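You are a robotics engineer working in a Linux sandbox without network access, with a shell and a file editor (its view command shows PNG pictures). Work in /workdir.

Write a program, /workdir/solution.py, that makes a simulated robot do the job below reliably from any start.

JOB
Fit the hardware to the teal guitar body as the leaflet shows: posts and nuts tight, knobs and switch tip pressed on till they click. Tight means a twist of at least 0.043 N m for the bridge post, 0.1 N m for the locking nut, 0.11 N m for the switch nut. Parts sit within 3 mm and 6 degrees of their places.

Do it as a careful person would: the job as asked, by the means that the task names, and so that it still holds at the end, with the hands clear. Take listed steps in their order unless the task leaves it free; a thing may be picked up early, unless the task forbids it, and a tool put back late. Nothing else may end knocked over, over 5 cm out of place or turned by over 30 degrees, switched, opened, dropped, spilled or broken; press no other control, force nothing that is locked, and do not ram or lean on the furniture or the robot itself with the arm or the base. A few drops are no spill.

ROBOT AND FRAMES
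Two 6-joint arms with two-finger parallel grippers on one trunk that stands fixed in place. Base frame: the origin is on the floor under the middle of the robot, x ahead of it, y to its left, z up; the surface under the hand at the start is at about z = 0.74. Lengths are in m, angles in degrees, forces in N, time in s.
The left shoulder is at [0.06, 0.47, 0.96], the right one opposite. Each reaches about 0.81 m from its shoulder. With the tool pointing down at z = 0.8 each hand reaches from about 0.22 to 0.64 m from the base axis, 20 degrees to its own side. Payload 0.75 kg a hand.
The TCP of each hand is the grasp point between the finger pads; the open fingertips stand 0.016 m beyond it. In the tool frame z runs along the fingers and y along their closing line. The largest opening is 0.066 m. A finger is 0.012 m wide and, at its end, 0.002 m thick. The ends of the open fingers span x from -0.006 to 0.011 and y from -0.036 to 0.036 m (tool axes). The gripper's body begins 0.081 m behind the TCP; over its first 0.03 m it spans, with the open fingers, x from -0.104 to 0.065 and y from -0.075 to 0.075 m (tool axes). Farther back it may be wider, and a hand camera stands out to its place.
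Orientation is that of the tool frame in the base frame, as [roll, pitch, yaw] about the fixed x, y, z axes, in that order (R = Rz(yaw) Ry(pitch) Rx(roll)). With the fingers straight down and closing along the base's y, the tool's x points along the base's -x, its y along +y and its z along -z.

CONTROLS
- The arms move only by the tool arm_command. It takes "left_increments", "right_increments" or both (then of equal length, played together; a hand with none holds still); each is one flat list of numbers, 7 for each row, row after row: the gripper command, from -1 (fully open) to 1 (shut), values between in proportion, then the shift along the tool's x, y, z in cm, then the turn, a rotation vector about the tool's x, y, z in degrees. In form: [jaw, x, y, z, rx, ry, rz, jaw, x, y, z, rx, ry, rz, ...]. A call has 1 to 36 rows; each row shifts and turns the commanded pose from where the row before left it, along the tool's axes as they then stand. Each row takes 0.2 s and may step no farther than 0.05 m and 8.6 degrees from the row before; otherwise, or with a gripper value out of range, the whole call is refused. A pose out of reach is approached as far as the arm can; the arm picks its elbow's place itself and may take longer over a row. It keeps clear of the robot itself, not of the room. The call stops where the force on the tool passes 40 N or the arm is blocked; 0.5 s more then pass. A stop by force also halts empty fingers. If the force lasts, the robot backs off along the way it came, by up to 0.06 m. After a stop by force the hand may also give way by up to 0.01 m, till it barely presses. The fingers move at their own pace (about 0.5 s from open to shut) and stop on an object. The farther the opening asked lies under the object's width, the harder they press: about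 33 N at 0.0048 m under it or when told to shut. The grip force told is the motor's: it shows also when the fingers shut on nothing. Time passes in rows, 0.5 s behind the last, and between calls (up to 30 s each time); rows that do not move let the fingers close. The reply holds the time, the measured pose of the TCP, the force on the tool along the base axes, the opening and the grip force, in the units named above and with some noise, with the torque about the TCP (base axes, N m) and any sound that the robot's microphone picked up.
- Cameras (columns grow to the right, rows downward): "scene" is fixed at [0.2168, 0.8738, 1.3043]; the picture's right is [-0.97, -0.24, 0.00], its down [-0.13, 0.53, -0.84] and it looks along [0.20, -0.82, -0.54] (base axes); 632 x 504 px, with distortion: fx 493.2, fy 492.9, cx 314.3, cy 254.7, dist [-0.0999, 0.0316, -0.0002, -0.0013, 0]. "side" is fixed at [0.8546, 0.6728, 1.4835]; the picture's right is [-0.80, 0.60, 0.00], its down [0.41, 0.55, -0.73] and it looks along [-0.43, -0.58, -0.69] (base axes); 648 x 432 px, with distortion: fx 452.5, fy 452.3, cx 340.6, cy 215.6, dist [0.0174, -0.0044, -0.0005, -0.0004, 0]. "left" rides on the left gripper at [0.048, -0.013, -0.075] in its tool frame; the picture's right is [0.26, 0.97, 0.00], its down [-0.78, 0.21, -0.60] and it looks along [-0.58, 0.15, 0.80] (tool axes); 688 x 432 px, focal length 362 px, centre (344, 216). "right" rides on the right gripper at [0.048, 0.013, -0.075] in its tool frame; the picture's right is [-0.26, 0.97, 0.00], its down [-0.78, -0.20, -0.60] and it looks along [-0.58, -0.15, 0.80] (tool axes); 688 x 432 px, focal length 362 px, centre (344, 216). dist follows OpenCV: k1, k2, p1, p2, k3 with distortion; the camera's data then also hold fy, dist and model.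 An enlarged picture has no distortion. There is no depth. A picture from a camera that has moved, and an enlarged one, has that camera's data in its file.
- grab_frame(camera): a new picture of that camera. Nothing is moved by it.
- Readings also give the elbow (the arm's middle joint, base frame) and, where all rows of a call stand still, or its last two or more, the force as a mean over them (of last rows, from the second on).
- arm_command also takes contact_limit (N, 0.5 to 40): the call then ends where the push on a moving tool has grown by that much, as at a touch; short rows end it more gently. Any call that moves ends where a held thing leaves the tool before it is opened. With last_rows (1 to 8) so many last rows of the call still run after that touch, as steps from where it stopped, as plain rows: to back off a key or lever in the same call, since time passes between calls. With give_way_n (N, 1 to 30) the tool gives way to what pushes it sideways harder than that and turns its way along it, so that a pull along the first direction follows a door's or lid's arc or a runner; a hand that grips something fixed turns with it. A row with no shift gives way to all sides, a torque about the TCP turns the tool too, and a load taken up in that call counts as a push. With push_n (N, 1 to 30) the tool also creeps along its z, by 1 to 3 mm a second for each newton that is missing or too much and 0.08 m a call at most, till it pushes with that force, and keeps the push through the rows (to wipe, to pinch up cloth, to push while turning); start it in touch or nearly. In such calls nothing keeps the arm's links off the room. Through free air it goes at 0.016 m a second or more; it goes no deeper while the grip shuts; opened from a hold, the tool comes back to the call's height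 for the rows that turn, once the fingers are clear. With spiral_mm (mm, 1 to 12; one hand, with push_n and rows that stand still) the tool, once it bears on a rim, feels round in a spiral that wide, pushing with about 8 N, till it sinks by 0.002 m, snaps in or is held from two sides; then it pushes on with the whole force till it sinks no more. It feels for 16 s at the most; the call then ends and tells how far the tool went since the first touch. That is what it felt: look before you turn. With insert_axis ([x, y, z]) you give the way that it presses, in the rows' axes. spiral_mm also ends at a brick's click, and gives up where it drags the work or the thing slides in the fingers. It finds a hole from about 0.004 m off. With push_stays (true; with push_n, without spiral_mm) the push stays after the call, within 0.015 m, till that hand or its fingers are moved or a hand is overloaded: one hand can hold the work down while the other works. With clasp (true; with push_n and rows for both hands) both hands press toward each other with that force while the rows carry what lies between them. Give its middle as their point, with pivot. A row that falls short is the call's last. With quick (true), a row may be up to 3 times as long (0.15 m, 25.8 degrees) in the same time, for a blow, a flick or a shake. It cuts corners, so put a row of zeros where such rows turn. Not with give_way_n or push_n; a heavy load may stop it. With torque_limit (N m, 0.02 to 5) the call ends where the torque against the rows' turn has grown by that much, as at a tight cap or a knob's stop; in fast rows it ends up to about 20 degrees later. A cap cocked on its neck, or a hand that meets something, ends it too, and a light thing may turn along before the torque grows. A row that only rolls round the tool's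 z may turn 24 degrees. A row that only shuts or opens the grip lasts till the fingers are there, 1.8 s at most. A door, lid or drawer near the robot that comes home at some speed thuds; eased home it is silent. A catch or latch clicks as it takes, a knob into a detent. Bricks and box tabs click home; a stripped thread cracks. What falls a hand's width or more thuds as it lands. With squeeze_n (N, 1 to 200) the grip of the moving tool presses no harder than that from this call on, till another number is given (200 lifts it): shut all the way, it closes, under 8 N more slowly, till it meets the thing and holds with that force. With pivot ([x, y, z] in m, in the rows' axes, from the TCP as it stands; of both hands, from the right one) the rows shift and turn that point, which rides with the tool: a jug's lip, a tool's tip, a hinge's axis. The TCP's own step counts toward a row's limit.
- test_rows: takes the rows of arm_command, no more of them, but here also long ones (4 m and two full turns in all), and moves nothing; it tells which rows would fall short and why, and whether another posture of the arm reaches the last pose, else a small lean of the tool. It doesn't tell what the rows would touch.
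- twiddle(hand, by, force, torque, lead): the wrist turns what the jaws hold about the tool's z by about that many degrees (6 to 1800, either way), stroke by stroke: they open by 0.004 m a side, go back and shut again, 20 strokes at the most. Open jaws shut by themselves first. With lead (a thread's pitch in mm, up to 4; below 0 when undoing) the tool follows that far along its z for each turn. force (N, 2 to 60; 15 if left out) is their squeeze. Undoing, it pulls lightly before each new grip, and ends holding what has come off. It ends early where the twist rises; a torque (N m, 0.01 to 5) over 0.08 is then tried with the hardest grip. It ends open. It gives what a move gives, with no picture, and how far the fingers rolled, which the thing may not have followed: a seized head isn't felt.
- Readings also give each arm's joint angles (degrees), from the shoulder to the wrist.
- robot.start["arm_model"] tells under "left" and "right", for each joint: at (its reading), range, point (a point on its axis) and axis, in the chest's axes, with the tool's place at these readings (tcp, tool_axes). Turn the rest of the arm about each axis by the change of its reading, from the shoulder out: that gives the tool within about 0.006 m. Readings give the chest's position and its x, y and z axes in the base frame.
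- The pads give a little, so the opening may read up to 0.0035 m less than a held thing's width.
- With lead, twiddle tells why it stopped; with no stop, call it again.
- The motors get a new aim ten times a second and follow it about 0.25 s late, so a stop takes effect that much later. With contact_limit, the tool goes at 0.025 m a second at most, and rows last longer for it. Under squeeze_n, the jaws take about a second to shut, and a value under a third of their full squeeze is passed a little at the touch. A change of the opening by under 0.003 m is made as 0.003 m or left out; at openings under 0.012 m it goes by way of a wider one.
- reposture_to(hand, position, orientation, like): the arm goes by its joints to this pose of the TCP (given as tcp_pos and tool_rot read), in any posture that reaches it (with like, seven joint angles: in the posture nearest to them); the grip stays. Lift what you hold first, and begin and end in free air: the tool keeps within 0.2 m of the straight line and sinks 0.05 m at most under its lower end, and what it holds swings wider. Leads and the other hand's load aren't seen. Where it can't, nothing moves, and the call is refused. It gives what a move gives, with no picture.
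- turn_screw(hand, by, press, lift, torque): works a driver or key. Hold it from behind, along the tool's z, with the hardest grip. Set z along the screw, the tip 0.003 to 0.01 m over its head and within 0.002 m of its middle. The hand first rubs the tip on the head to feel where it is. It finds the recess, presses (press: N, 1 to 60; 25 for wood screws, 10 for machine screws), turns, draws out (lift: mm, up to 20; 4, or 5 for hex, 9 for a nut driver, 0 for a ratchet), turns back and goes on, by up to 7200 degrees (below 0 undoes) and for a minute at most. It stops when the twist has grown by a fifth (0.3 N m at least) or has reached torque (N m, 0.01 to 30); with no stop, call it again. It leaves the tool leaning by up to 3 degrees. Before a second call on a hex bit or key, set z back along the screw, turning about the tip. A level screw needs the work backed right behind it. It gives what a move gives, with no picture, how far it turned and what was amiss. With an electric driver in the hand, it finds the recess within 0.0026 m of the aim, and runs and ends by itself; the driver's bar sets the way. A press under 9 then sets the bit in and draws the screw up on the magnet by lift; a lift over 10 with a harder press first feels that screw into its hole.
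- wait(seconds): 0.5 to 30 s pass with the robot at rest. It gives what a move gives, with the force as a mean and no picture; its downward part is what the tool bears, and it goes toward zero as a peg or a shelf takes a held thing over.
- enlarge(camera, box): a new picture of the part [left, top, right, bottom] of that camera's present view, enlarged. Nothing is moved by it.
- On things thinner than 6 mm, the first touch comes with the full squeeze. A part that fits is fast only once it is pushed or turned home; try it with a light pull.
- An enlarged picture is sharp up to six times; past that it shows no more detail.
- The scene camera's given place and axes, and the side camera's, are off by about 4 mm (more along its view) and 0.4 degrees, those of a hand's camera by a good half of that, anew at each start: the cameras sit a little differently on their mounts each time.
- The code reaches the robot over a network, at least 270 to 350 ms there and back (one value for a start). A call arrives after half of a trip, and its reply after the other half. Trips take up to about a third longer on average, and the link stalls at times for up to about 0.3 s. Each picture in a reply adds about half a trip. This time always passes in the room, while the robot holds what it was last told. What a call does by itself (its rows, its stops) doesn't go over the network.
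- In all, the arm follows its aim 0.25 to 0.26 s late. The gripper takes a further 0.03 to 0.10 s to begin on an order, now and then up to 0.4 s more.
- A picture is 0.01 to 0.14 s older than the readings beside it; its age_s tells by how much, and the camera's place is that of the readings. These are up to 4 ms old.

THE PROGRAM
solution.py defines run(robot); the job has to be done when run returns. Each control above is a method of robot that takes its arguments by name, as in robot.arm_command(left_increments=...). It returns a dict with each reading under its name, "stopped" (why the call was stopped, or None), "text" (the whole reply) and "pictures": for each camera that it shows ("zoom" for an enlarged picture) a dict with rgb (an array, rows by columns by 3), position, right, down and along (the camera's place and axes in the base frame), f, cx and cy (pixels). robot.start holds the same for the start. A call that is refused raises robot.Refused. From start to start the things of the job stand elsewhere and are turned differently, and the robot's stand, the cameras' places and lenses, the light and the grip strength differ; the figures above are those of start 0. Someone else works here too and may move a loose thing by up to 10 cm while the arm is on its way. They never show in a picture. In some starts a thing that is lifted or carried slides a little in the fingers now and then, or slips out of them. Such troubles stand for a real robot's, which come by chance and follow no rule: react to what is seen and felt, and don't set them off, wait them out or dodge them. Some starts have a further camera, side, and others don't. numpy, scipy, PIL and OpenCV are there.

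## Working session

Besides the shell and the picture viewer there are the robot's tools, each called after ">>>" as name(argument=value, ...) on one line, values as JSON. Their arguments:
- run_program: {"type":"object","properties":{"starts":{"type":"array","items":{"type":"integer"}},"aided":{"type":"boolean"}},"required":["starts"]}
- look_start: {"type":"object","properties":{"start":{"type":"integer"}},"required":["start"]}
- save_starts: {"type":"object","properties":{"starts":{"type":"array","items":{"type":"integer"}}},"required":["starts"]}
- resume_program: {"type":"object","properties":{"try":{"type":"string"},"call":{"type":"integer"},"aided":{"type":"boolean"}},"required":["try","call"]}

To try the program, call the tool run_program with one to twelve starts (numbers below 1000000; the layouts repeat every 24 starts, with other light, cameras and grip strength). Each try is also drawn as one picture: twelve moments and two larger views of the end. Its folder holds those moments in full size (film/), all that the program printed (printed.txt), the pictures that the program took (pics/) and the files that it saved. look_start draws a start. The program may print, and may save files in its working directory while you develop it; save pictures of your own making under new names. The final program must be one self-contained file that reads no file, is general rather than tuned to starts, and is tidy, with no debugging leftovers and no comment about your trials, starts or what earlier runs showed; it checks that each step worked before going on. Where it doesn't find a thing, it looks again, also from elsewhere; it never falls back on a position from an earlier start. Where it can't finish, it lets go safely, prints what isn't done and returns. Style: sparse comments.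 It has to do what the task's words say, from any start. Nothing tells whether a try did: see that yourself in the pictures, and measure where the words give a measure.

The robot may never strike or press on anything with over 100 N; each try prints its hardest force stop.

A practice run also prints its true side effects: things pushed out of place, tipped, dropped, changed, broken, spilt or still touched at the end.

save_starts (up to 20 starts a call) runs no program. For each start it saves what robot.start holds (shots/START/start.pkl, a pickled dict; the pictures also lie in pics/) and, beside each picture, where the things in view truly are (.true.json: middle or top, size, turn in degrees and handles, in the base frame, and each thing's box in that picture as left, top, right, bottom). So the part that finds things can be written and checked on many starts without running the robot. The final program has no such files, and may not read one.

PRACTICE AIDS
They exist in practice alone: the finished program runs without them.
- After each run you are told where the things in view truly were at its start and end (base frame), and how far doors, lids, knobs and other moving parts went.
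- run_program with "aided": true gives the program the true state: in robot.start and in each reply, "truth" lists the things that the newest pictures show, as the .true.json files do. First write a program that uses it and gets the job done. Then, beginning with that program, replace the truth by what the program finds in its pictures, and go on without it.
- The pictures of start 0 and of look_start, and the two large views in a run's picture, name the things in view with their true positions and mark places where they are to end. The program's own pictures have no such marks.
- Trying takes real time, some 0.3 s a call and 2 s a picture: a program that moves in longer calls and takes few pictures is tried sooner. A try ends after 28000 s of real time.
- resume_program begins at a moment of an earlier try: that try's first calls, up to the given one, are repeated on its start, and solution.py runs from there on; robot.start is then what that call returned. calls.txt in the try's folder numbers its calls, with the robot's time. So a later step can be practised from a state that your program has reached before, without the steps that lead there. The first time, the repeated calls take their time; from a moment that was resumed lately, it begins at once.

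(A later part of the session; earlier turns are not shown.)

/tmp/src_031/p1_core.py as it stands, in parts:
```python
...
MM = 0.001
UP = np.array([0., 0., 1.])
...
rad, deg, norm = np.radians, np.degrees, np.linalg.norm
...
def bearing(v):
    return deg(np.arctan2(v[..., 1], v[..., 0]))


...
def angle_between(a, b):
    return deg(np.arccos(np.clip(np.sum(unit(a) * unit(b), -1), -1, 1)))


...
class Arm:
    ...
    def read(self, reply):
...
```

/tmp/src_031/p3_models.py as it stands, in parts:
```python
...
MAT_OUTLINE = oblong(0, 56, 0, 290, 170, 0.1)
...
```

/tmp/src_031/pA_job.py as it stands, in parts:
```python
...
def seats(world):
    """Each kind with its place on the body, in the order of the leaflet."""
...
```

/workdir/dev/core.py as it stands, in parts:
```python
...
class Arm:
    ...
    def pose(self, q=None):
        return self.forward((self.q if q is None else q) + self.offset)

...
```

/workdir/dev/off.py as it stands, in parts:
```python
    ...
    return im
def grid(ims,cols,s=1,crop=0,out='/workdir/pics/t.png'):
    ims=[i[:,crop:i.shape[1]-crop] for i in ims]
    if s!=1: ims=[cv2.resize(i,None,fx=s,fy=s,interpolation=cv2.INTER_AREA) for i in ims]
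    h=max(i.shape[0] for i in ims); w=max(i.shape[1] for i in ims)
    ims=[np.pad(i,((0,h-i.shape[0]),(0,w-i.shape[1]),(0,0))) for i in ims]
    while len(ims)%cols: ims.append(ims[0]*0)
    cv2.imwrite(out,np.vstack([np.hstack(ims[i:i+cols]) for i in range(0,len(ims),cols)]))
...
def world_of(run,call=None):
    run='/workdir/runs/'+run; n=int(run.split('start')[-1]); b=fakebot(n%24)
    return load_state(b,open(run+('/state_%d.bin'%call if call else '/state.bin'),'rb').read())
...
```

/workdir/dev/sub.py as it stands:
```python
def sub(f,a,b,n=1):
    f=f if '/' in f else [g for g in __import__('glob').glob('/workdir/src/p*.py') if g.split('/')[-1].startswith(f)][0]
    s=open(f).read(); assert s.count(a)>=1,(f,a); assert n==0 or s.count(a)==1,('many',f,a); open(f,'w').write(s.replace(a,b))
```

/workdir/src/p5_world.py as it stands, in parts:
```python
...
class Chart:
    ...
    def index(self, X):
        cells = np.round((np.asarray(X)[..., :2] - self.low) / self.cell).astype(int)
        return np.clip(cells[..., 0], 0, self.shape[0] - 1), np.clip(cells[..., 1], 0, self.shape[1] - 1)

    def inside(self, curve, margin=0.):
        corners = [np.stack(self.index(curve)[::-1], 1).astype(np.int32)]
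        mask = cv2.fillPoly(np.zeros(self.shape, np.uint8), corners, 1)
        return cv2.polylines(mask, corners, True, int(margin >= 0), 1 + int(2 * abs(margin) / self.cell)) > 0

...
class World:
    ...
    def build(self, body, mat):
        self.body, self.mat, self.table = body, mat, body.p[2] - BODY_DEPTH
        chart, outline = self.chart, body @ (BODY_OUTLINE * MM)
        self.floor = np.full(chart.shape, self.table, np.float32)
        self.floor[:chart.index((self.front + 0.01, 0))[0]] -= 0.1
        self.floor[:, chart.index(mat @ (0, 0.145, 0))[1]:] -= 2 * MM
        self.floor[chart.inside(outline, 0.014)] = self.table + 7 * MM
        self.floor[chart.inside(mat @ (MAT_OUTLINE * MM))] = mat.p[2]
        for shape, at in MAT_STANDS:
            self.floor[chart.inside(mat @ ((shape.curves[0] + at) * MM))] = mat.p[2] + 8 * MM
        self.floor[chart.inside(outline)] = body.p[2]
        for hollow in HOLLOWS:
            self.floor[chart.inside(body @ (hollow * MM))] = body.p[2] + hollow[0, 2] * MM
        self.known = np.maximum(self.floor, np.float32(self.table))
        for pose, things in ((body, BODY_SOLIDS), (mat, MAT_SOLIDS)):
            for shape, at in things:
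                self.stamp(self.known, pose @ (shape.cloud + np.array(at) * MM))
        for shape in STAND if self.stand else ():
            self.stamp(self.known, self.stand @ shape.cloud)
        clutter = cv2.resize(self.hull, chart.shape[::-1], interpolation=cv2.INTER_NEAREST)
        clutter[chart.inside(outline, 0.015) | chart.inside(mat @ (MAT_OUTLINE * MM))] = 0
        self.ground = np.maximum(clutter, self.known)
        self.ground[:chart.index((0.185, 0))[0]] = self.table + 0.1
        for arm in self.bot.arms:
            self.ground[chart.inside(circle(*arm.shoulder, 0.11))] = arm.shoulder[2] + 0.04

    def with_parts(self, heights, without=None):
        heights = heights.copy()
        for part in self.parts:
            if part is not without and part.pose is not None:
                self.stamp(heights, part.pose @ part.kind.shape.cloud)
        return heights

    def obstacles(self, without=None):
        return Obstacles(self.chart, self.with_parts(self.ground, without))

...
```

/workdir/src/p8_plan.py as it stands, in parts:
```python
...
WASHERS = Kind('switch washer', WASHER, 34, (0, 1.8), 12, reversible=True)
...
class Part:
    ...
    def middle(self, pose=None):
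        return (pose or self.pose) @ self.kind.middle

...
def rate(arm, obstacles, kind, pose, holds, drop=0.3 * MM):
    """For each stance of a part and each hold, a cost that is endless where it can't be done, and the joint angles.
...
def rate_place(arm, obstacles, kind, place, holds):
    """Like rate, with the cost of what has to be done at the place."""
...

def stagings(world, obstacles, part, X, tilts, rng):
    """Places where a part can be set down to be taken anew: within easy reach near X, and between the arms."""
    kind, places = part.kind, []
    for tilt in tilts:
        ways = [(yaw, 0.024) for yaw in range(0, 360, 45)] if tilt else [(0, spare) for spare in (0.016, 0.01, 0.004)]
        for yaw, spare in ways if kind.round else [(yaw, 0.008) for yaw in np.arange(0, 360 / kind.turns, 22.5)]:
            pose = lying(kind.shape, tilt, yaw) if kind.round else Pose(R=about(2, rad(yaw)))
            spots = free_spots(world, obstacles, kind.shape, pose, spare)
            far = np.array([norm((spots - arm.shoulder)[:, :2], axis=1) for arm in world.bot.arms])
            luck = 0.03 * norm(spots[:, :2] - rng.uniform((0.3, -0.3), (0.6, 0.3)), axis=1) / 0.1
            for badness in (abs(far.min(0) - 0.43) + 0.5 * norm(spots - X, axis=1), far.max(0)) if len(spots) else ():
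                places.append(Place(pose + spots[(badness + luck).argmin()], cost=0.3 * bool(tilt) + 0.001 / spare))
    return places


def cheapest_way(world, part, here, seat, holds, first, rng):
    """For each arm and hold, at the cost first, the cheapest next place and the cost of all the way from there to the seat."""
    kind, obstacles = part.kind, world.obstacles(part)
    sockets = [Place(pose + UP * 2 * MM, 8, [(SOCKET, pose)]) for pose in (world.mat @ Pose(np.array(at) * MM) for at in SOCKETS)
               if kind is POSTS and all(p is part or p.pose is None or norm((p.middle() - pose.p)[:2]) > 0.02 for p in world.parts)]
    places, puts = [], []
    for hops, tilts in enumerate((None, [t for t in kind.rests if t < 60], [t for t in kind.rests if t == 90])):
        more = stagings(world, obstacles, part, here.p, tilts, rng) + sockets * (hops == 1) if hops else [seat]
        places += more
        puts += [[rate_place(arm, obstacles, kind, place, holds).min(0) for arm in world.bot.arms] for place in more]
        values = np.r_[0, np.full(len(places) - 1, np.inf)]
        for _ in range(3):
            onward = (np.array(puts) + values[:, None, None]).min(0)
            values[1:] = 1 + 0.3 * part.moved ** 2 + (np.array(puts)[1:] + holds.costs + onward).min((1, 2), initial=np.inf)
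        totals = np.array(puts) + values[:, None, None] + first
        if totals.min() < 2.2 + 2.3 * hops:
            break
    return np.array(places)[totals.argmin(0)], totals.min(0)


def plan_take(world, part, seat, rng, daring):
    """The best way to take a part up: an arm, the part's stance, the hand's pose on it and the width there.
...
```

```bash
cd /workdir && cat src/p3_models.py; sed -n 1,140p src/p2_vision.py
```

```text
# ---------------------------------------------------------------- shapes

PAD = np.array([3.3, 0, 16.4]) * MM


def blade(depth):
    """Corners of a finger's section at a depth from its end, in mm, for the finger on the tool's +y side."""
    return [(x, y, 16.4 - depth) for x in (-1.8 - 0.355 * depth, 8.3 + 0.19 * depth) for y in (0.09 * depth, 1.5 + 0.47 * depth)]


def both_fingers(points, opening):
    return [np.array(points) * MM * (1, side, 1) + (0, side * opening / 2, 0) for side in (-1, 1)]


def finger_hulls(opening):
    knuckle = [(x, y, z) for x, z in ((16, -28), (25, -40), (29, -46), (29, -56), (-24, -50), (0, -62)) for y in (4.5, 28)]
    return both_fingers(blade(-0.4) + blade(66), opening - 0.5 * MM) + both_fingers(knuckle, opening)


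def box(x, y, z, step):
    axes = [np.linspace(a, b, 2 + int((b - a) / step)) for a, b in (x, y, z)]
    points = np.array(list(itertools.product(*axes)))
    return points[((points == points.min(0)) | (points == points.max(0))).any(1)]


FINGERTIP = np.vstack([resample(np.array(blade(d))[[0, 1, 3, 2]], 2.8)[0] for d in (0, 2, 5, 8, 12, 16, 21, 26)] + [blade(0)])
FINGER = np.vstack([blade(d) for d in range(0, 67, 11)] + [box((-24, 29), (5, 28), (-56, -46), 14), [(25, 16, -40)]])
HAND = MM * np.vstack([box((-25, 25), (-76, 76), (-105, -79), 16), box((-104, -25), (-25, 25), (-140, -97), 16),
                       box((-22, 22), (-34, 34), (-24, 1), 15) @ about(1, rad(-37)).T + (48, 0, -75),
                       box((-30, 30), (-35, 35), (-230, -130), 30)])

POST = Turned([(0, 0), (1.8, 0), (2.7, 1.3), (2.7, 8), (7.9, 8), (7.9, 12), (2, 12), (2, 20.4), (1, 22), (0, 22)], (2, 7))
SPACER = Turned([(4.2, 0), (7, 0), (7, 7.6), (6.6, 8), (4.2, 8), (3.5, 7.3), (3.5, 0.7)])
NUT = Turned([(4.2, 0), (7.9, 0), (7.9, 8.8), (7, 10.8), (0, 12), (0, 8), (3.3, 8), (3.3, 0.8)])
KNOB = Turned([(4.2, 0), (12.4, 0), (12.4, 10.4), (11.5, 13.1), (7.6, 14), (0, 14), (0, 9), (3.3, 9), (3.3, 0.8)])
TIP = Turned([(2.9, 0), (4.5, 0), (4.5, 8.7), (4.85, 13), (3.5, 15.8), (0, 16.6), (0, 8), (2.1, 8), (2.1, 0.8)], (3,))
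WASHER = Turned([(6.5, 0), (17, 0), (17, 1.5), (16.7, 1.8), (6.8, 1.8), (6.4, 1.4)])
WASHER.cloud += UP * 1.5 * MM  # a thin part that the fingers must stay well above
SWITCH_NUT = Turned([(7.1, 0), (9.5, 0), (9.5, 5.7), (9.2, 6), (7.1, 6), (6.35, 5.3), (6.35, 0.7)])
TAILPIECE = Plate(oblong(0, 0, 11, 100.6, 18, 9), oblong(0, 0, 11, 59.4, 16.2, 3), tiers=[oblong(0, 0, 15, 54.4, 11.1, 1.5)],
                  holes=[circle(x, 0, 11, 3.7) for x in (-41, 41)], dots=[circle(10.35 * i - 25.9, 6, 9, 1.5)[:, [0, 2, 1]] for i in range(6)])
BRIDGE = Plate(oblong(0, 0, 9, 86.6, 13.7, 6.85), oblong(0, 0, 9, 62.6, 8.8, 0.01),
               *[oblong(10.4 * i - 26, 2.1 - 2.1 * (i % 3), 12, 8.6, 2.8, 0.3) for i in range(6)], holes=[circle(x, 0, 9, 2.6) for x in (-37, 37)])
PICKUP = Plate(oblong(0, 0, 25.2, 70, 38, 3), *[circle(10.2 * i - 25.5, y, 26, 2.3) for i in range(6) for y in (-9, 9)],
               tiers=[oblong(0, 0, 26, 68.4, 36.4, 2.5)])
RING = Plate(oblong(0, 0, 8, 89, 46, 3), oblong(0, 0, 8, 72, 40.2, 3.5), windows=[oblong(0, 0, 7.3, 70.7, 38.9, 3.2)], glance=0.1)
GUARD_OUTLINE = 1.008 * np.array([
    (63.6, -4.9), (63.1, 2.3), (61.9, 9.7), (60.6, 14.5), (58.9, 17.9), (56.1, 19), (52.5, 19.7), (44, 20.6), (24.4, 21.5),
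    (4.3, 21.9), (-17.6, 21.9), (-31.3, 21.6), (-44, 20.9), (-53.3, 19.8), (-56.9, 18.9), (-58.9, 17.8), (-60.2, 13.4),
    (-59.7, 7.9), (-58.3, 3.7), (-56.1, -0.3), (-53.7, -3.4), (-49.1, -7.8), (-44.4, -11.1), (-36.7, -14.3), (-30.3, -16),
    (-18.6, -18.1), (-2, -20.2), (22.5, -22.6), (38.9, -24.2), (46.1, -24.3), (53.4, -23), (57.2, -21.2), (61, -17.4),
    (62.7, -13.7), (63.5, -9.4)])
GUARD = Plate(level(GUARD_OUTLINE, 3), holes=[circle(-46, 4.3, 3, 2.5), circle(46, -4.3, 3, 2.5)], glance=0.1)
STAND = [Flat(oblong(0, 0, -10, 92, 48, 0.5)), *[Flat(oblong(x, 0, 0, 8, 36, 0.5)) for x in (-35, 35)]]

BUSHING = Turned([(3.3, 0), (5.87, 0), (5.87, 2.5), (5.4, 3), (4.35, 3), (3.3, 1.8)], (0,))
STUD = Turned([(0, 0), (3.03, 0), (3.03, 23.8), (2, 25), (0, 25)])
SHAFT = Turned([(0, 2.5), (3, 2.5), (3, 11.3), (2, 13), (0, 13)], (2,))
HEXAGON = Flat(circle(0, 0, 2.5, 6.25, 6))
POT = Group((SHAFT, (0, 0, 0)), (HEXAGON, (0, 0, 0)))
GUARD_PIN = Turned([(0, 0), (5, 0), (5, 8), (2, 8), (2, 13.5), (1.05, 15.2), (0, 15.2)], (4,))
SWITCH = Turned([(0, 0), (6, 0), (6, 4.4), (5, 5.5), (5, 7), (1.8, 7), (1.8, 19.8), (1, 21), (0, 21)], (5, 6))
CAVITY = Drawn(oblong(0, 0, 0, 71.8, 39.8, 3.5))
SOCKET = Turned([(3.5, 0), (6, 0), (6, 9.8), (5.8, 10), (4.2, 10), (3.5, 9.3)])

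# The body's own frame lies on its top between the bushings, with y toward its tail.
BODY_OUTLINE = level([
    (-113, 153), (-128, 140), (-144, 116), (-150, 97), (-153, 80), (-153, 50), (-146, 21), (-134, -7), (-114, -36), (-105, -57),
    (-103, -78), (-106, -104), (-118, -146), (-121, -166), (-121, -183), (-116, -195), (-108, -204), (-101, -206), (-91, -206),
    (-71, -194), (-54, -195), (-42, -204), (-35, -220), (-30, -243), (26, -243), (57, -253), (77, -253), (94, -248), (103, -241),
    (112, -230), (117, -217), (118, -202), (113, -176), (93, -126), (91, -115), (92, -98), (97, -77), (102, -67), (133, -21),
    (147, 11), (151, 29), (152, 60), (149, 77), (140, 98), (131, 112), (116, 125), (97, 136), (72, 144), (-8, 159), (-45, 165),
    (-72, 165), (-97, 160)], 0) + (1.2, -0.6, 0)
BODY_DEPTH = 49 * MM
BUSHINGS = [(37, 0, 0), (-37, 0, 0)]
STUDS = [(41, 44, 0), (-41, 44, 0)]
POTS = [(-74, 126, 0), (-110, 88, 0), (-118, 37, 0), (-98, -11, 0)]
GUARD_PINS = [(-70, -62, 0), (-78, -154, 0)]
CAVITIES = [(0, -46, 0), (0, -144, 0)]
SWITCHES = [(76, -209, 0)]
HOLLOWS = [*[oblong(x, y, -11, 71, 39, 3) for x, y, z in CAVITIES], oblong(0, -211, -16, 58, 72, 3)]
FIXTURES = [(shape, at) for shape, places in ((BUSHING, BUSHINGS), (STUD, STUDS), (POT, POTS), (GUARD_PIN, GUARD_PINS),
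                                              (CAVITY, CAVITIES), (SWITCH, SWITCHES)) for at in places]
BODY = Group((Drawn(BODY_OUTLINE), (0, 0, 0)), *[(CAVITY, at) for at in CAVITIES], *[(BUSHING, at) for at in BUSHINGS],
             *[(HEXAGON, at) for at in POTS])

# The mat's own frame lies on its top under the washer's stand.
MAT_OUTLINE = oblong(0, 56, 0, 290, 170, 0.1)
MAT_DEPTH = 10 * MM
SOCKETS = [(-58, 0, 0), (-116, 0, 0)]
MAT = Drawn(MAT_OUTLINE, circle(0, 0, 9.8, 17), circle(58, 0, 14, 9.3), *[circle(x, y, 10, 6) for x, y, z in SOCKETS])
MAT_STANDS = [(Flat(circle(0, 0, 8, r), tiers=[circle(0, 0, top, 5)]), (x, 0, 0)) for x, r, top in ((0, 11, 10), (58, 9, 12))]
MAT_SOLIDS = [*[(SOCKET, at) for at in SOCKETS], *MAT_STANDS, (Flat(circle(0, 0, 8, 2)), (116, 0, 0)),
              *[(Flat(circle(0, 0, 7, 3)), (x, y, 0)) for x in (0, 58) for y in (56, 112)]]
MAT_MARKS = [*[(SOCKET, at) for at in SOCKETS], (WASHER, (0, 0, 8)), (SWITCH_NUT, (58, 0, 8))]
CRADLE_PEG = Flat(circle(0, 0, -16, 7))
BODY_SOLIDS = [*[(shape, at) for shape, at in FIXTURES if isinstance(shape, Turned)], *[(s, at) for s in (SHAFT, HEXAGON) for at in POTS],
               *[(CRADLE_PEG, at) for at in ((0, 162, 0), (-110, 162, 0), (91, 146, 0), (-131, -22, 0), (70, -256, 0))]]


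# ---------------------------------------------------------------- edge models

class Turned:
    """A solid of revolution, from its outline of (radius, height) in mm, walked with the inside on the left."""

    def __init__(self, outline, faint=()):
        self.outline = np.array(outline, float) * MM
        self.faint, self.cache = faint, {}
        self.radius, self.height = self.outline.max(0)
        self.solid = np.zeros((600, 250), np.uint8)
        cv2.fillPoly(self.solid, [np.round(self.outline * 1e4 + [10, 100]).astype(np.int32)], 1)
        self.solid[:, :11] = self.solid[:, 11:12]
        self.solid = cv2.erode(self.solid, np.ones((3, 3), np.uint8))
        r, z = resample(self.outline, 0.7 * MM)[0].T
        self.cloud = np.vstack([circle(0, 0, z, r, 8 + int(9000 * r)) for r, z in zip(r, z)])
        self.corners = np.vstack([circle(0, 0, z, r, 12) for r, z in cv2.convexHull(np.float32(self.outline))[:, 0] if r > 0])

    def edges(self, eye, step):
        """Points and tangents of the creases and silhouettes that show from eye."""
        eye = eye - UP * self.height / 2
        key = tilt, far, step = 4 * round(deg(np.arctan2(np.hypot(*eye[:2]), eye[2])) / 4), round(np.log2(norm(eye))), step
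        if key not in self.cache:
            self.cache[key] = self.trace(about(1, rad(tilt)) @ UP * 2. ** far + UP * self.height / 2, step)
        return self.cache[key] @ about(2, -np.arctan2(eye[1], eye[0]))

    def trace(self, eye, step):
        points, tangents = [], []
        for i, ((r, z), (r1, z1)) in enumerate(zip(self.outline, np.roll(self.outline, -1, 0))):
            if r > 0:
                a = np.linspace(0, 2 * np.pi, max(8, int(2 * np.pi * r / step)), endpoint=False)
                if i in self.faint:
                    out, (r0, z0) = eye[0] * np.cos(a) + eye[1] * np.sin(a) - r, self.outline[i - 1]
                    a = a[(out * (z - z0) > (eye[2] - z) * (r - r0)) != (out * (z1 - z) > (eye[2] - z) * (r1 - r))]
                points.append(np.c_[r * np.cos(a), r * np.sin(a), np.full(len(a), z)])
                tangents.append(np.c_[-np.sin(a), np.cos(a), 0 * a])
            if z1 - z > 0.9 * MM and r > 0:
                c = (r + (r1 - r) / (z1 - z) * (eye[2] - z)) / max(norm(eye[:2]), 1e-6)
                n = max(1, int(np.hypot(r1 - r, z1 - z) / step))
                for side in (-1, 1) if abs(c) < 1 else ():
                    out = heading(bearing(eye) + side * deg(np.arccos(c)))
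                    foot, along = out * r + UP * z, out * (r1 - r) + UP * (z1 - z)
                    points.append(foot + along * (np.arange(n)[:, None] + 0.5) / n)
                    tangents.append(np.tile(unit(along), (n, 1)))
        edges = np.array([np.vstack(points), np.vstack(tangents)])
        return edges[:, ~self.hides(edges[0], eye)]

    def hides(self, points, eye):
        march = np.r_[0.2, 0.4, 0.7, np.arange(1, 36, 0.7)] * MM
        X = points[:, None] + unit(eye - points)[:, None] * march[:, None]
        r = np.clip(np.hypot(X[..., 0], X[..., 1]) * 1e4 + 10.5, 0, 249).astype(int)
        return self.solid[np.clip(X[..., 2] * 1e4 + 100.5, 0, 599).astype(int), r].any(1)


class Drawn:
    """Closed curves that show from above, in mm."""

    def __init__(self, *curves):
        self.curves, self.cache = curves, {}

    def edges(self, eye, step):
        if step not in self.cache:
            self.cache[step] = np.hstack([resample(np.array(c) * MM, step) for c in self.curves])
        return self.cache[step]


class Flat(Drawn):
    """A flat thing: its outline at the top, further tiers of its body, and other curves that show on it."""

    def __init__(self, outline, *marks, tiers=()):
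        super().__init__(outline, *tiers, *marks)
        self.tops = [np.array(c) * MM for c in (outline, *tiers)]
        self.radius, self.height = norm(self.tops[0][:, :2], axis=1).max(), self.tops[-1][0, 2]
        self.cloud = np.vstack([filled(c) for c in self.tops])


class Plate(Flat):
    """A flat part as it shows from any side; a wall's far rim shows where it faces the eye by more than glance."""

    def __init__(self, outline, *marks, tiers=(), holes=(), windows=(), dots=(), glance=0.65):
        super().__init__(outline, *holes, *windows, *marks, tiers=tiers)
        self.faces = [(c, UP, i <= len(tiers)) for i, c in enumerate(self.curves)] + [(level(c, 0), -UP, False) for c in holes]
        self.faces += [(level(c, 0), -UP, True) for c in (outline, *[w[::-1] for w in windows])]
        self.faces += [(c * (1, side, 1), (0, side, 0), False) for c in dots for side in (1, -1)]
        self.glance, self.rim, rim = glance, resample(self.tops[0], 0.7 * MM), resample(self.tops[0], 6 * MM)[0]
        self.cloud = np.vstack([self.cloud, filled(level(self.tops[0], 0)), *[level(self.rim[0], z) for z in np.arange(0, rim[0, 2], 0.7 * MM)]])
        self.corners = np.vstack([rim, level(rim, 0), *[resample(c, 6 * MM)[0] for c in self.tops[1:]]])

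    def edges(self, eye, step):
        if step not in self.cache:
            found = [(*resample(np.array(c) * MM, step), face, wall) for c, face, wall in self.faces]
            self.cache[step] = np.hstack([(p, t, 0 * p + face, np.cross(t, UP) * wall) for p, t, face, wall in found])
        points, _, face, wall = edges = self.cache[step]
        view = unit(eye - points)
        seen = (np.sum(face * view, 1) > 0.3 * (face[:, 2] == 0)) | (np.sum(wall * view, 1) > self.glance)
        rim, view = self.rim[0], unit(eye - self.rim[0])
        facing = np.sum(self.rim[1][:, ::-1][:, 1:] * (1, -1) * view[:, :2], 1) > 0
        ends = rim[(facing != np.roll(facing, 1)) & (abs(view[:, 2]) < np.sqrt(1 - self.glance ** 2))]
        upright = (ends * (1, 1, 0) + np.arange(step / 2, rim[0, 2], step)[:, None, None] * UP).reshape(-1, 3)
        return np.hstack([edges[:2, seen], (upright, 0 * upright + UP)])


class Group:
    """Shapes at their places, in mm."""

    def __init__(self, *members):
        self.members = [(shape, np.array(at, float) * MM) for shape, at in members]

    def edges(self, eye, step):
        found = []
        for shape, at in self.members:
            points, tangents = shape.edges(eye - at, step)
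            edges = np.c_[points + at, tangents]
            for other, there in self.members:
                if isinstance(other, Turned) and there is not at and norm((there - at)[:2]) < 10 * MM:
                    edges = edges[~other.hides(edges[:, :3] - there, eye - there)]
            found.append(edges)
        return np.split(np.vstack(found), 2, 1)


class Above:
    """What shows of a shape above a height in mm."""

    def __init__(self, shape, z):
        self.shape, self.z = shape, z * MM

    def edges(self, eye, step):
        edges = np.array(self.shape.edges(eye, step))
        return edges[:, edges[0, :, 2] > self.z]


def resample(curve, step):
    """Evenly spaced points and tangents of a closed curve."""
    closed = np.vstack([curve, curve[:1]])
    run = np.r_[0, np.cumsum(norm(np.diff(closed, axis=0), axis=1))]
    n = max(6, int(run[-1] / step))
    s = (np.arange(n) + 0.5) * run[-1] / n
    i = np.searchsorted(run, s) - 1
    along = unit(closed[i + 1] - closed[i])
```

```bash
cd /workdir && sed -n 140,275p src/p2_vision.py; cat > /tmp/ho.py <<'EOF'
exec(open('/workdir/dev/off.py').read())
for run,call in (('031_start41',1135),('031_start43',1414)):
    w=world_of(run,call); rng=np.random.default_rng(0)
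    kind,seat=[x for x in seats(w) if x[0] is WASHERS][0]
    part=[p for p in w.parts if p.kind is WASHERS][0]
    print(run,'washer',part.pose.p/MM if part.pose else None,'seat',seat.pose.p/MM, 'body',w.body.p/MM,bearing(w.body.R[:,0]))
    if part.pose is None: part.pose=part.last
    obs=w.obstacles(part); H=kind.holds
    lean=angle_between(H.hands.axis,-UP)
    print(len(H.costs),'holds; leans',np.unique(np.round(lean)))
    for arm in w.bot.arms:
        t=rate(arm,obs,kind,part.pose,H,MM)[0][:24].min(0); s=rate_place(arm,obs,kind,seat,H).min(0)
        print(arm.side,'take',np.isfinite(t).sum(),np.unique(np.round(lean[np.isfinite(t)])),'seat',np.isfinite(s).sum(),np.unique(np.round(lean[np.isfinite(s)])))
    for pl in stagings(w,obs,part,part.pose.p,[0],rng):
        out=[]
        for arm in w.bot.arms:
            s=rate_place(arm,obs,kind,pl,H).min(0); out.append((arm.side,int(np.isfinite(s).sum()),np.unique(np.round(lean[np.isfinite(s)])).tolist()))
        print(pl.pose.p/MM,out)
EOF
OMP_NUM_THREADS=1 python /tmp/ho.py
```

```text
    along = unit(closed[i + 1] - closed[i])
    return closed[i] + along * (s - run[i])[:, None], along


def filled(curve, step=0.7 * MM):
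    """Points that cover the inside of a level curve."""
    low = curve.min(0)
    cells = np.round((curve - low)[:, 1::-1] / step).astype(np.int32)
    inside = np.argwhere(cv2.fillPoly(np.zeros(cells.max(0)[::-1] + 1, np.uint8), [cells], 1))
    return low + np.c_[inside, 0 * inside[:, 0]] * step


def level(points, z):
    return np.c_[np.array(points, float)[:, :2], np.full(len(points), z)]


def circle(x, y, z, r, n=32):
    a = np.linspace(0, 2 * np.pi, n, endpoint=False)
    return np.c_[x + r * np.cos(a), y + r * np.sin(a), 0 * a + z]


def oblong(x, y, z, length, width, corner):
    a = rad(np.arange(4)[:, None] * 90 + np.linspace(0, 90, 9)).ravel()
    sx, sy = np.repeat([1, -1, -1, 1], 9), np.repeat([1, 1, -1, -1], 9)
    points = np.c_[x + sx * (length / 2 - corner) + corner * np.cos(a), y + sy * (width / 2 - corner) + corner * np.sin(a), 0 * a + z]
    return points[norm(points - np.roll(points, 1, 0), axis=1) > 1e-6]


# ---------------------------------------------------------------- fitting

def edge_strength(tensor, nx, ny):
    across = tensor[..., 0] * nx * nx + 2 * tensor[..., 1] * nx * ny + tensor[..., 2] * ny * ny
    along = tensor[..., 0] + tensor[..., 2] - across
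    return np.maximum(np.sqrt(np.maximum(across, 0)) - 1.5 * np.sqrt(np.maximum(along, 0)), 0)


def saturate(strength):
    return strength ** 2 / (strength ** 2 + 3.)


def outline_in(picture, shape, pose, step):
    """The model's edge points in the room and in the picture, with their normals there."""
    points, tangents = shape.edges(pose.inv @ picture.pose.p, step)
    X = pose @ points
    uv = picture.project(X)
    t = unit(picture.project(X + tangents @ pose.R.T * 1e-4) - uv)
    return X, uv, np.c_[t[:, 1], -t[:, 0]]


def probe(picture, shape, pose, slack, step, within=1.):
    """Seeks the nearest picture edge across each model edge; gives its distance and how well it matches."""
    small = picture.shrunk(slack / 1.6 / picture.grain(pose.p))
    X, uv, n = outline_in(small, shape, pose, step)
    seen = small.sees(X) & (norm(X - picture.pose.p, axis=1) < within)
    X, uv, n = X[seen], uv[seen], n[seen]
    if len(X) < 6:
        return None
    grain = (X - small.pose.p) @ small.pose.axis / small.f
    spread = max(slack / np.median(grain), 0.7)
    offsets = np.linspace(-3, 3, 19) * spread
    taps = (uv[:, None] + n[:, None] * offsets[:, None]).astype(np.float32)
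    s = edge_strength(cv2.remap(small.tensor, taps, None, cv2.INTER_LINEAR), n[:, :1], n[:, 1:])
    a, b, c = s[:, :-2], s[:, 1:-1], s[:, 2:]
    d = offsets[1:-1] + spread / 3 * np.clip(0.5 * (a - c) / np.minimum(a - 2 * b + c, -1e-6), -0.5, 0.5)
    match = saturate(b) * ((b >= a) & (b >= c)) * np.exp(-0.5 * (d / spread) ** 2)
    i = np.arange(len(X)), match.argmax(1)
    across = n @ small.pose.R[:, :2].T
    rays = X - small.pose.p
    slope = across - small.pose.axis * (np.sum(across * rays, 1) / (rays @ small.pose.axis))[:, None]
    return X, slope, d[i] * grain, match[i], seen.mean()


def freedom(*ways):
    """Rows of (shift, turn) that a fit may use, each scaled to one standard deviation."""
    return np.array([np.r_[way * size, 0, 0, 0] if kind == 'shift' else np.r_[0, 0, 0, way * rad(size)]
                     for kind, way, size in ((k, np.array(w, float), s) for k, w, s in ways)])


def level_freedom(shift=0.01, height=0., yaw=0.):
    return freedom(('shift', (1, 0, 0), shift), ('shift', (0, 1, 0), shift), ('shift', UP, height), ('turn', UP, yaw))


def fit(pictures, shape, pose, ways, slacks=(0.8, 0.5, 0.3, 0.2, 0.15), step=0.6 * MM, pivot=None):
    """Refines a pose against the pictures; gives it with the share of its edges that match and that show."""
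    start, x = pose, np.zeros(len(ways))
    pivot = start.p if pivot is None else pivot
    for slack in [*slacks, slacks[-1]]:
        found = [f for f in (probe(p, shape, pose, slack * MM, step) for p in pictures) if f]
        if not found:
            return start, 0., 0.
        X, slope, d, match = (np.concatenate([f[k] for f in found]) for k in range(4))
        A = np.c_[slope, np.cross(X - pivot - (x @ ways)[:3], slope)] @ ways.T
        dx = np.zeros(len(ways))
        for _ in range(3):
            w = match / (1 + ((d - A @ dx) / (0.6 * slack * MM)) ** 2) / (2 * slack * MM) ** 2
            dx = np.linalg.solve(A.T * w @ A + np.eye(len(ways)), A.T @ (w * d) - x)
        x += dx
        move = x @ ways
        pose = start.turned(turn(move[3:]), pivot) + move[:3]
    return pose, float(match.mean()), float(np.mean([f[4] for f in found]))


def fit_each(pictures, shape, pose, slacks, step):
    """Like fit, but for each picture alone and only across its view, as the cameras' places are a little off."""
    return [fit([p], shape, pose, freedom(*[('shift', way, MM) for way in p.pose.R.T[:2]]), slacks, step) for p in pictures]


def responses(small):
    """For twelve directions, how much more of an edge each pixel shows than its surroundings."""
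    if 'responses' not in small.levels:
        maps = np.float32([saturate(edge_strength(small.tensor, np.cos(a), np.sin(a))) for a in np.arange(12) * np.pi / 12])
        maps = np.where(small.free() > 0, maps - cv2.blur(maps.mean(0), (7, 7)), np.float32(0.12))
        small.levels['responses'] = np.pad(maps, ((0, 0), (100, 100), (100, 100)), constant_values=0.05)
    return small.levels['responses']


def scores(small, uv, normals, r):
    """The summed response under these edge pixels, for each shift of up to r pixels."""
    windows = np.lib.stride_tricks.sliding_window_view(responses(small), (2 * r + 1,) * 2, (1, 2))
    u, v = np.clip(np.round(uv).astype(int) + 100 - r, 0, np.array(windows.shape[2:0:-1]) - 1).T
    return windows[np.round(np.arctan2(normals[:, 1], normals[:, 0]) * 12 / np.pi).astype(int) % 12, v, u].sum(0)


def slide(picture, shape, pose, reach, grain=0.45 * MM, step=1. * MM):
    """Slides the model's picture about by up to reach; gives the best score and the pose on the same level."""
    small = picture.shrunk(grain / picture.grain(pose.p))
    X, uv, n = outline_in(small, shape, pose, step)
    r = int(min(reach / small.grain(pose.p), 48)) + 1
    _, best, _, at = cv2.minMaxLoc(scores(small, uv, n, r))
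    middle = X.mean(0)
    moved = small.on_level(small.project(middle) + at - r, middle[2])
    return best / len(X), pose + (moved - middle)
031_start41 washer [481.8  365.11 756.7 ] seat [564.26 -82.1  788.07] body [487.9  126.77 788.07] 0.10097557152747037
654 holds; leans [  0.   7.   8.  15.  22.  23.  30.  38.  45.  52.  60.  68.  75.  82.  83.  90.  97.  98. 105. 112. 113. 120. 128. 135. 142. 150. 158. 165. 172. 180.]
left take 202 [ 0.  7.  8. 15. 22. 23. 30. 38. 45. 52.] seat 0 []
right take 0 [] seat 64 [ 15.  22.  23.  30.  38.  45.  52. 128. 135. 142. 150. 158. 165.]
[456.   252.   788.07] [('left', 30, [0.0, 7.0, 8.0, 15.0, 22.0, 23.0, 30.0, 150.0, 158.0, 165.0, 172.0, 180.0]), ('right', 0, [])]
[ 340.   -112.    739.07] [('left', 0, []), ('right', 10, [0.0, 7.0, 8.0, 172.0, 180.0])]
[448.   264.   788.07] [('left', 30, [0.0, 7.0, 8.0, 15.0, 22.0, 23.0, 30.0, 150.0, 158.0, 165.0, 172.0, 180.0]), ('right', 0, [])]
[332.     4.   739.07] [('left', 10, [0.0, 7.0, 8.0, 172.0, 180.0]), ('right', 10, [0.0, 7.0, 8.0, 172.0, 180.0])]
[500.  396.  748.7] [('left', 30, [0.0, 7.0, 8.0, 15.0, 22.0, 23.0, 30.0, 150.0, 158.0, 165.0, 172.0, 180.0]), ('right', 0, [])]
[328.     0.   739.07] [('left', 10, [0.0, 7.0, 8.0, 172.0, 180.0]), ('right', 10, [0.0, 7.0, 8.0, 172.0, 180.0])]
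031_start43 washer [485.51 314.68 756.88] seat [ 569.28 -130.03  787.93] body [490.36  77.88 787.93] 0.8015727318850548
654 holds; leans [  0.   7.   8.  15.  22.  23.  30.  38.  45.  52.  60.  68.  75.  82.  83.  90.  97.  98. 105. 112. 113. 120. 128. 135. 142. 150. 158. 165. 172. 180.]
left take 204 [ 0.  7.  8. 15. 22. 23. 30. 38. 45. 52.] seat 0 []
right take 0 [] seat 92 [  7.   8.  15.  22.  23.  30.  38.  45.  52. 128. 135. 142. 150. 158. 165. 172.]
[448.   356.   748.88] [('left', 30, [0.0, 7.0, 8.0, 15.0, 22.0, 23.0, 30.0, 150.0, 158.0, 165.0, 172.0, 180.0]), ('right', 0, [])]
[ 344.   -160.    738.93] [('left', 0, []), ('right', 6, [0.0, 180.0])]
[460.   348.   748.88] [('left', 30, [0.0, 7.0, 8.0, 15.0, 22.0, 23.0, 30.0, 150.0, 158.0, 165.0, 172.0, 180.0]), ('right', 0, [])]
[336.     0.   738.93] [('left', 6, [0.0, 180.0]), ('right', 6, [0.0, 180.0])]
[468.   348.   748.88] [('left', 30, [0.0, 7.0, 8.0, 15.0, 22.0, 23.0, 30.0, 150.0, 158.0, 165.0, 172.0, 180.0]), ('right', 0, [])]
[332.     0.   738.93] [('left', 6, [0.0, 180.0]), ('right', 6, [0.0, 180.0])]
```

```bash
cd /workdir && cat > /tmp/a.py <<'EOF'
exec(open('/workdir/dev/off.py').read())
for run,call in (('031_start41',1135),('031_start43',1414),('031_start28',362),('031_start31',None)):
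    w=world_of(run,call); print(run,w.table/MM,np.unique(w.hull)[:4]/MM)
EOF
OMP_NUM_THREADS=1 python /tmp/a.py; cat dev/sub.py
```

```text
031_start41 739.0690172250653 [  0.   739.67 755.67 767.67]
031_start43 738.9253760684682 [  0.   739.73 755.73 767.73]
031_start28 739.687737415019 [  0.   739.83 755.83 767.83]
031_start31 740.3532494795711 [  0.   739.89 755.89 767.89]
def sub(f,a,b,n=1):
    f=f if '/' in f else [g for g in __import__('glob').glob('/workdir/src/p*.py') if g.split('/')[-1].startswith(f)][0]
    s=open(f).read(); assert s.count(a)>=1,(f,a); assert n==0 or s.count(a)==1,('many',f,a); open(f,'w').write(s.replace(a,b))
```

```bash
cd /workdir && cat > /tmp/e.py <<'EOF'
exec(open('/workdir/dev/sub.py').read())
sub('p5',"clutter[chart.inside(outline, 0.015) | chart.inside(mat @ (MAT_OUTLINE * MM))] = 0","clutter[chart.inside(outline, 0.015) | chart.inside(mat @ (MAT_OUTLINE * MM)) | (clutter < self.table + 8 * MM)] = 0")
sub('p8','''def stagings(world, obstacles, part, X, tilts, rng):
    """Places where a part can be set down to be taken anew: within easy reach near X, and between the arms."""''','''def stagings(world, obstacles, part, ends, tilts, rng):
    """Places where a part can be set down to be taken anew: within easy reach near the ends of its way, and between the arms."""''')
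sub('p8',"for badness in (abs(far.min(0) - 0.43) + 0.5 * norm(spots - X, axis=1), far.max(0)) if len(spots) else ():","for badness in [abs(far.min(0) - 0.43) + 0.5 * norm(spots - X, axis=1) for X in ends] + [far.max(0)] if len(spots) else ():")
sub('p8',"stagings(world, obstacles, part, here.p, tilts, rng)","stagings(world, obstacles, part, (here.p, seat.pose.p), tilts, rng)")
EOF
python /tmp/e.py; sed -i 's/stagings(w,obs,part,part.pose.p,/stagings(w,obs,part,(part.pose.p,seat.pose.p),/' /tmp/ho.py; cat >> /tmp/ho.py <<'EOF'
    t=time.time(); r=plan_take(w,part,seat,rng,0); print('plan',r and r[0].side,r and part.stopover and part.stopover.pose.p,time.time()-t)
EOF
OMP_NUM_THREADS=1 python /tmp/ho.py | cut -c1-220
```

```text
031_start41 washer [481.8  365.11 756.7 ] seat [564.26 -82.1  788.07] body [487.9  126.77 788.07] 0.10097557152747037
654 holds; leans [  0.   7.   8.  15.  22.  23.  30.  38.  45.  52.  60.  68.  75.  82.  83.  90.  97.  98. 105. 112. 113. 120. 128. 135. 142. 150. 158. 165. 172. 180.]
left take 202 [ 0.  7.  8. 15. 22. 23. 30. 38. 45. 52.] seat 0 []
right take 0 [] seat 64 [ 15.  22.  23.  30.  38.  45.  52. 128. 135. 142. 150. 158. 165.]
[456.   252.   788.07] [('left', 30, [0.0, 7.0, 8.0, 15.0, 22.0, 23.0, 30.0, 150.0, 158.0, 165.0, 172.0, 180.0]), ('right', 0, [])]
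[ 404.   -212.    739.07] [('left', 0, []), ('right', 30, [0.0, 7.0, 8.0, 15.0, 22.0, 23.0, 30.0, 150.0, 158.0, 165.0, 172.0, 180.0])]
[ 340.   -112.    739.07] [('left', 10, [15.0, 22.0, 23.0, 30.0, 150.0, 158.0, 165.0]), ('right', 30, [0.0, 7.0, 8.0, 15.0, 22.0, 23.0, 30.0, 150.0, 158.0, 165.0, 172.0, 180.0])]
[448.   264.   788.07] [('left', 30, [0.0, 7.0, 8.0, 15.0, 22.0, 23.0, 30.0, 150.0, 158.0, 165.0, 172.0, 180.0]), ('right', 0, [])]
[ 404.   -212.    739.07] [('left', 0, []), ('right', 30, [0.0, 7.0, 8.0, 15.0, 22.0, 23.0, 30.0, 150.0, 158.0, 165.0, 172.0, 180.0])]
[332.     4.   739.07] [('left', 30, [0.0, 7.0, 8.0, 15.0, 22.0, 23.0, 30.0, 150.0, 158.0, 165.0, 172.0, 180.0]), ('right', 30, [0.0, 7.0, 8.0, 15.0, 22.0, 23.0, 30.0, 150.0, 158.0, 165.0, 172.0, 180.0])]
[500.  396.  748.7] [('left', 30, [0.0, 7.0, 8.0, 15.0, 22.0, 23.0, 30.0, 150.0, 158.0, 165.0, 172.0, 180.0]), ('right', 0, [])]
[408.   216.   788.07] [('left', 30, [0.0, 7.0, 8.0, 15.0, 22.0, 23.0, 30.0, 150.0, 158.0, 165.0, 172.0, 180.0]), ('right', 0, [])]
[328.     0.   739.07] [('left', 30, [0.0, 7.0, 8.0, 15.0, 22.0, 23.0, 30.0, 150.0, 158.0, 165.0, 172.0, 180.0]), ('right', 28, [0.0, 7.0, 8.0, 15.0, 22.0, 23.0, 30.0, 150.0, 158.0, 165.0, 172.0, 180.0])]
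plan left [0.33 0.   0.74] 2.710066080093384
031_start43 washer [485.51 314.68 756.88] seat [ 569.28 -130.03  787.93] body [490.36  77.88 787.93] 0.8015727318850548
654 holds; leans [  0.   7.   8.  15.  22.  23.  30.  38.  45.  52.  60.  68.  75.  82.  83.  90.  97.  98. 105. 112. 113. 120. 128. 135. 142. 150. 158. 165. 172. 180.]
left take 206 [ 0.  7.  8. 15. 22. 23. 30. 38. 45. 52.] seat 0 []
right take 0 [] seat 92 [  7.   8.  15.  22.  23.  30.  38.  45.  52. 128. 135. 142. 150. 158. 165. 172.]
[448.   356.   748.88] [('left', 30, [0.0, 7.0, 8.0, 15.0, 22.0, 23.0, 30.0, 150.0, 158.0, 165.0, 172.0, 180.0]), ('right', 0, [])]
[ 408.   -216.    738.93] [('left', 0, []), ('right', 30, [0.0, 7.0, 8.0, 15.0, 22.0, 23.0, 30.0, 150.0, 158.0, 165.0, 172.0, 180.0])]
[ 344.   -160.    738.93] [('left', 2, [30.0, 150.0]), ('right', 30, [0.0, 7.0, 8.0, 15.0, 22.0, 23.0, 30.0, 150.0, 158.0, 165.0, 172.0, 180.0])]
[460.   348.   748.88] [('left', 30, [0.0, 7.0, 8.0, 15.0, 22.0, 23.0, 30.0, 150.0, 158.0, 165.0, 172.0, 180.0]), ('right', 0, [])]
[ 416.   -228.    738.93] [('left', 0, []), ('right', 30, [0.0, 7.0, 8.0, 15.0, 22.0, 23.0, 30.0, 150.0, 158.0, 165.0, 172.0, 180.0])]
[336.     0.   738.93] [('left', 30, [0.0, 7.0, 8.0, 15.0, 22.0, 23.0, 30.0, 150.0, 158.0, 165.0, 172.0, 180.0]), ('right', 30, [0.0, 7.0, 8.0, 15.0, 22.0, 23.0, 30.0, 150.0, 158.0, 165.0, 172.0, 180.0])]
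[468.   348.   748.88] [('left', 30, [0.0, 7.0, 8.0, 15.0, 22.0, 23.0, 30.0, 150.0, 158.0, 165.0, 172.0, 180.0]), ('right', 0, [])]
[ 388.   -192.    738.93] [('left', 0, []), ('right', 30, [0.0, 7.0, 8.0, 15.0, 22.0, 23.0, 30.0, 150.0, 158.0, 165.0, 172.0, 180.0])]
[332.     0.   738.93] [('left', 30, [0.0, 7.0, 8.0, 15.0, 22.0, 23.0, 30.0, 150.0, 158.0, 165.0, 172.0, 180.0]), ('right', 30, [0.0, 7.0, 8.0, 15.0, 22.0, 23.0, 30.0, 150.0, 158.0, 165.0, 172.0, 180.0])]
plan left [0.34 0.   0.74] 2.5776212215423584
```

```bash
cd /workdir && cat > /tmp/a.py <<'EOF'
exec(open('/workdir/dev/off.py').read())
w=world_of('031_start28'); 
for p in w.parts:
    if p.kind.round: print(p.kind.name,None if p.pose is None else (p.middle()/MM,angle_between(p.pose.axis,UP),bearing(p.pose.axis)))
print(w.body.p,w.mat.p)
h=w.with_parts(w.ground); im=np.uint8(np.clip((h-w.table)/0.06*255,0,255)); im=cv2.applyColorMap(im,cv2.COLORMAP_JET)
i,j=w.chart.index((0.25,0.08)); im=im[i:i+300,j:j+300][::-1,::-1]
cv2.imwrite('pics/t.png',cv2.resize(im,None,fx=2.5,fy=2.5,interpolation=cv2.INTER_NEAREST))
EOF
OMP_NUM_THREADS=1 python /tmp/a.py; grep -n "no way\|=====\|RESULT" runs/031_start28/out.txt | head -20
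```

```text
bridge post (array([570.58, 209.93, 747.62]), np.float64(89.36746410651422), np.float64(-1.6553592727142132))
bridge post (array([360.43, 211.61, 747.74]), np.float64(88.78442485961676), np.float64(-1.7438892570237128))
spacer (array([257.05, 179.59, 743.77]), np.float64(0.6463768348545845), np.float64(-85.37576035472775))
spacer (array([268.99, 362.32, 744.29]), np.float64(1.250162332803657), np.float64(-120.49668830414069))
locking nut (array([503.81, 216.4 , 745.81]), np.float64(0.9246309136556444), np.float64(-140.26117684019073))
locking nut (array([517.7 , 375.6 , 755.89]), np.float64(2.8100127425198154), np.float64(-134.30094702018857))
knob (array([343.72, 296.38, 757.37]), np.float64(0.5889411915217934), np.float64(-39.47662066734289))
knob (array([464.26, 360.88, 757.49]), np.float64(0.5719050317374573), np.float64(-110.79143254153576))
knob (array([695.38, 336.04, 747.41]), np.float64(0.31886384094791276), np.float64(-176.3774354966591))
knob (array([382.6 , 443.65, 747.38]), np.float64(174.47840394168094), np.float64(-154.68138164721026))
switch tip (array([690.21, 287.4 , 744.86]), np.float64(88.6037995572355), np.float64(-162.673724323473))
switch washer (array([439.48, 260.42, 758.84]), np.float64(0.0), np.float64(0.0))
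switch nut (array([497.48, 260.15, 760.94]), np.float64(0.0), np.float64(0.0))
[0.44 0.02 0.79] [0.44 0.26 0.75]
62:[211 336s] ===== POSTS
199:[362 642s] RESULT POSTS ok 305
200:[362 642s] ===== POSTS
413:[616 1258s] RESULT POSTS FAILED 616 the bridge post is not fitted
415:[617 1264s] ===== SPACERS
454:[651 1316s] RESULT SPACERS ok 52
455:[651 1316s] ===== SPACERS
489:[680 1362s] RESULT SPACERS ok 46
490:[680 1362s] ===== TAILPIECES
526:[713 1420s] RESULT TAILPIECES ok 58
527:[713 1420s] ===== NUTS
646:[846 1696s] RESULT NUTS ok 276
647:[846 1696s] ===== NUTS
783:[1011 2025s] RESULT NUTS ok 330
784:[1011 2025s] ===== PICKUPS
820:[1041 2076s] RESULT PICKUPS ok 51
821:[1041 2076s] ===== PICKUPS
853:[1067 2120s] RESULT PICKUPS ok 44
854:[1067 2120s] ===== RINGS
907:[1115 2197s] RESULT RINGS ok 76
```

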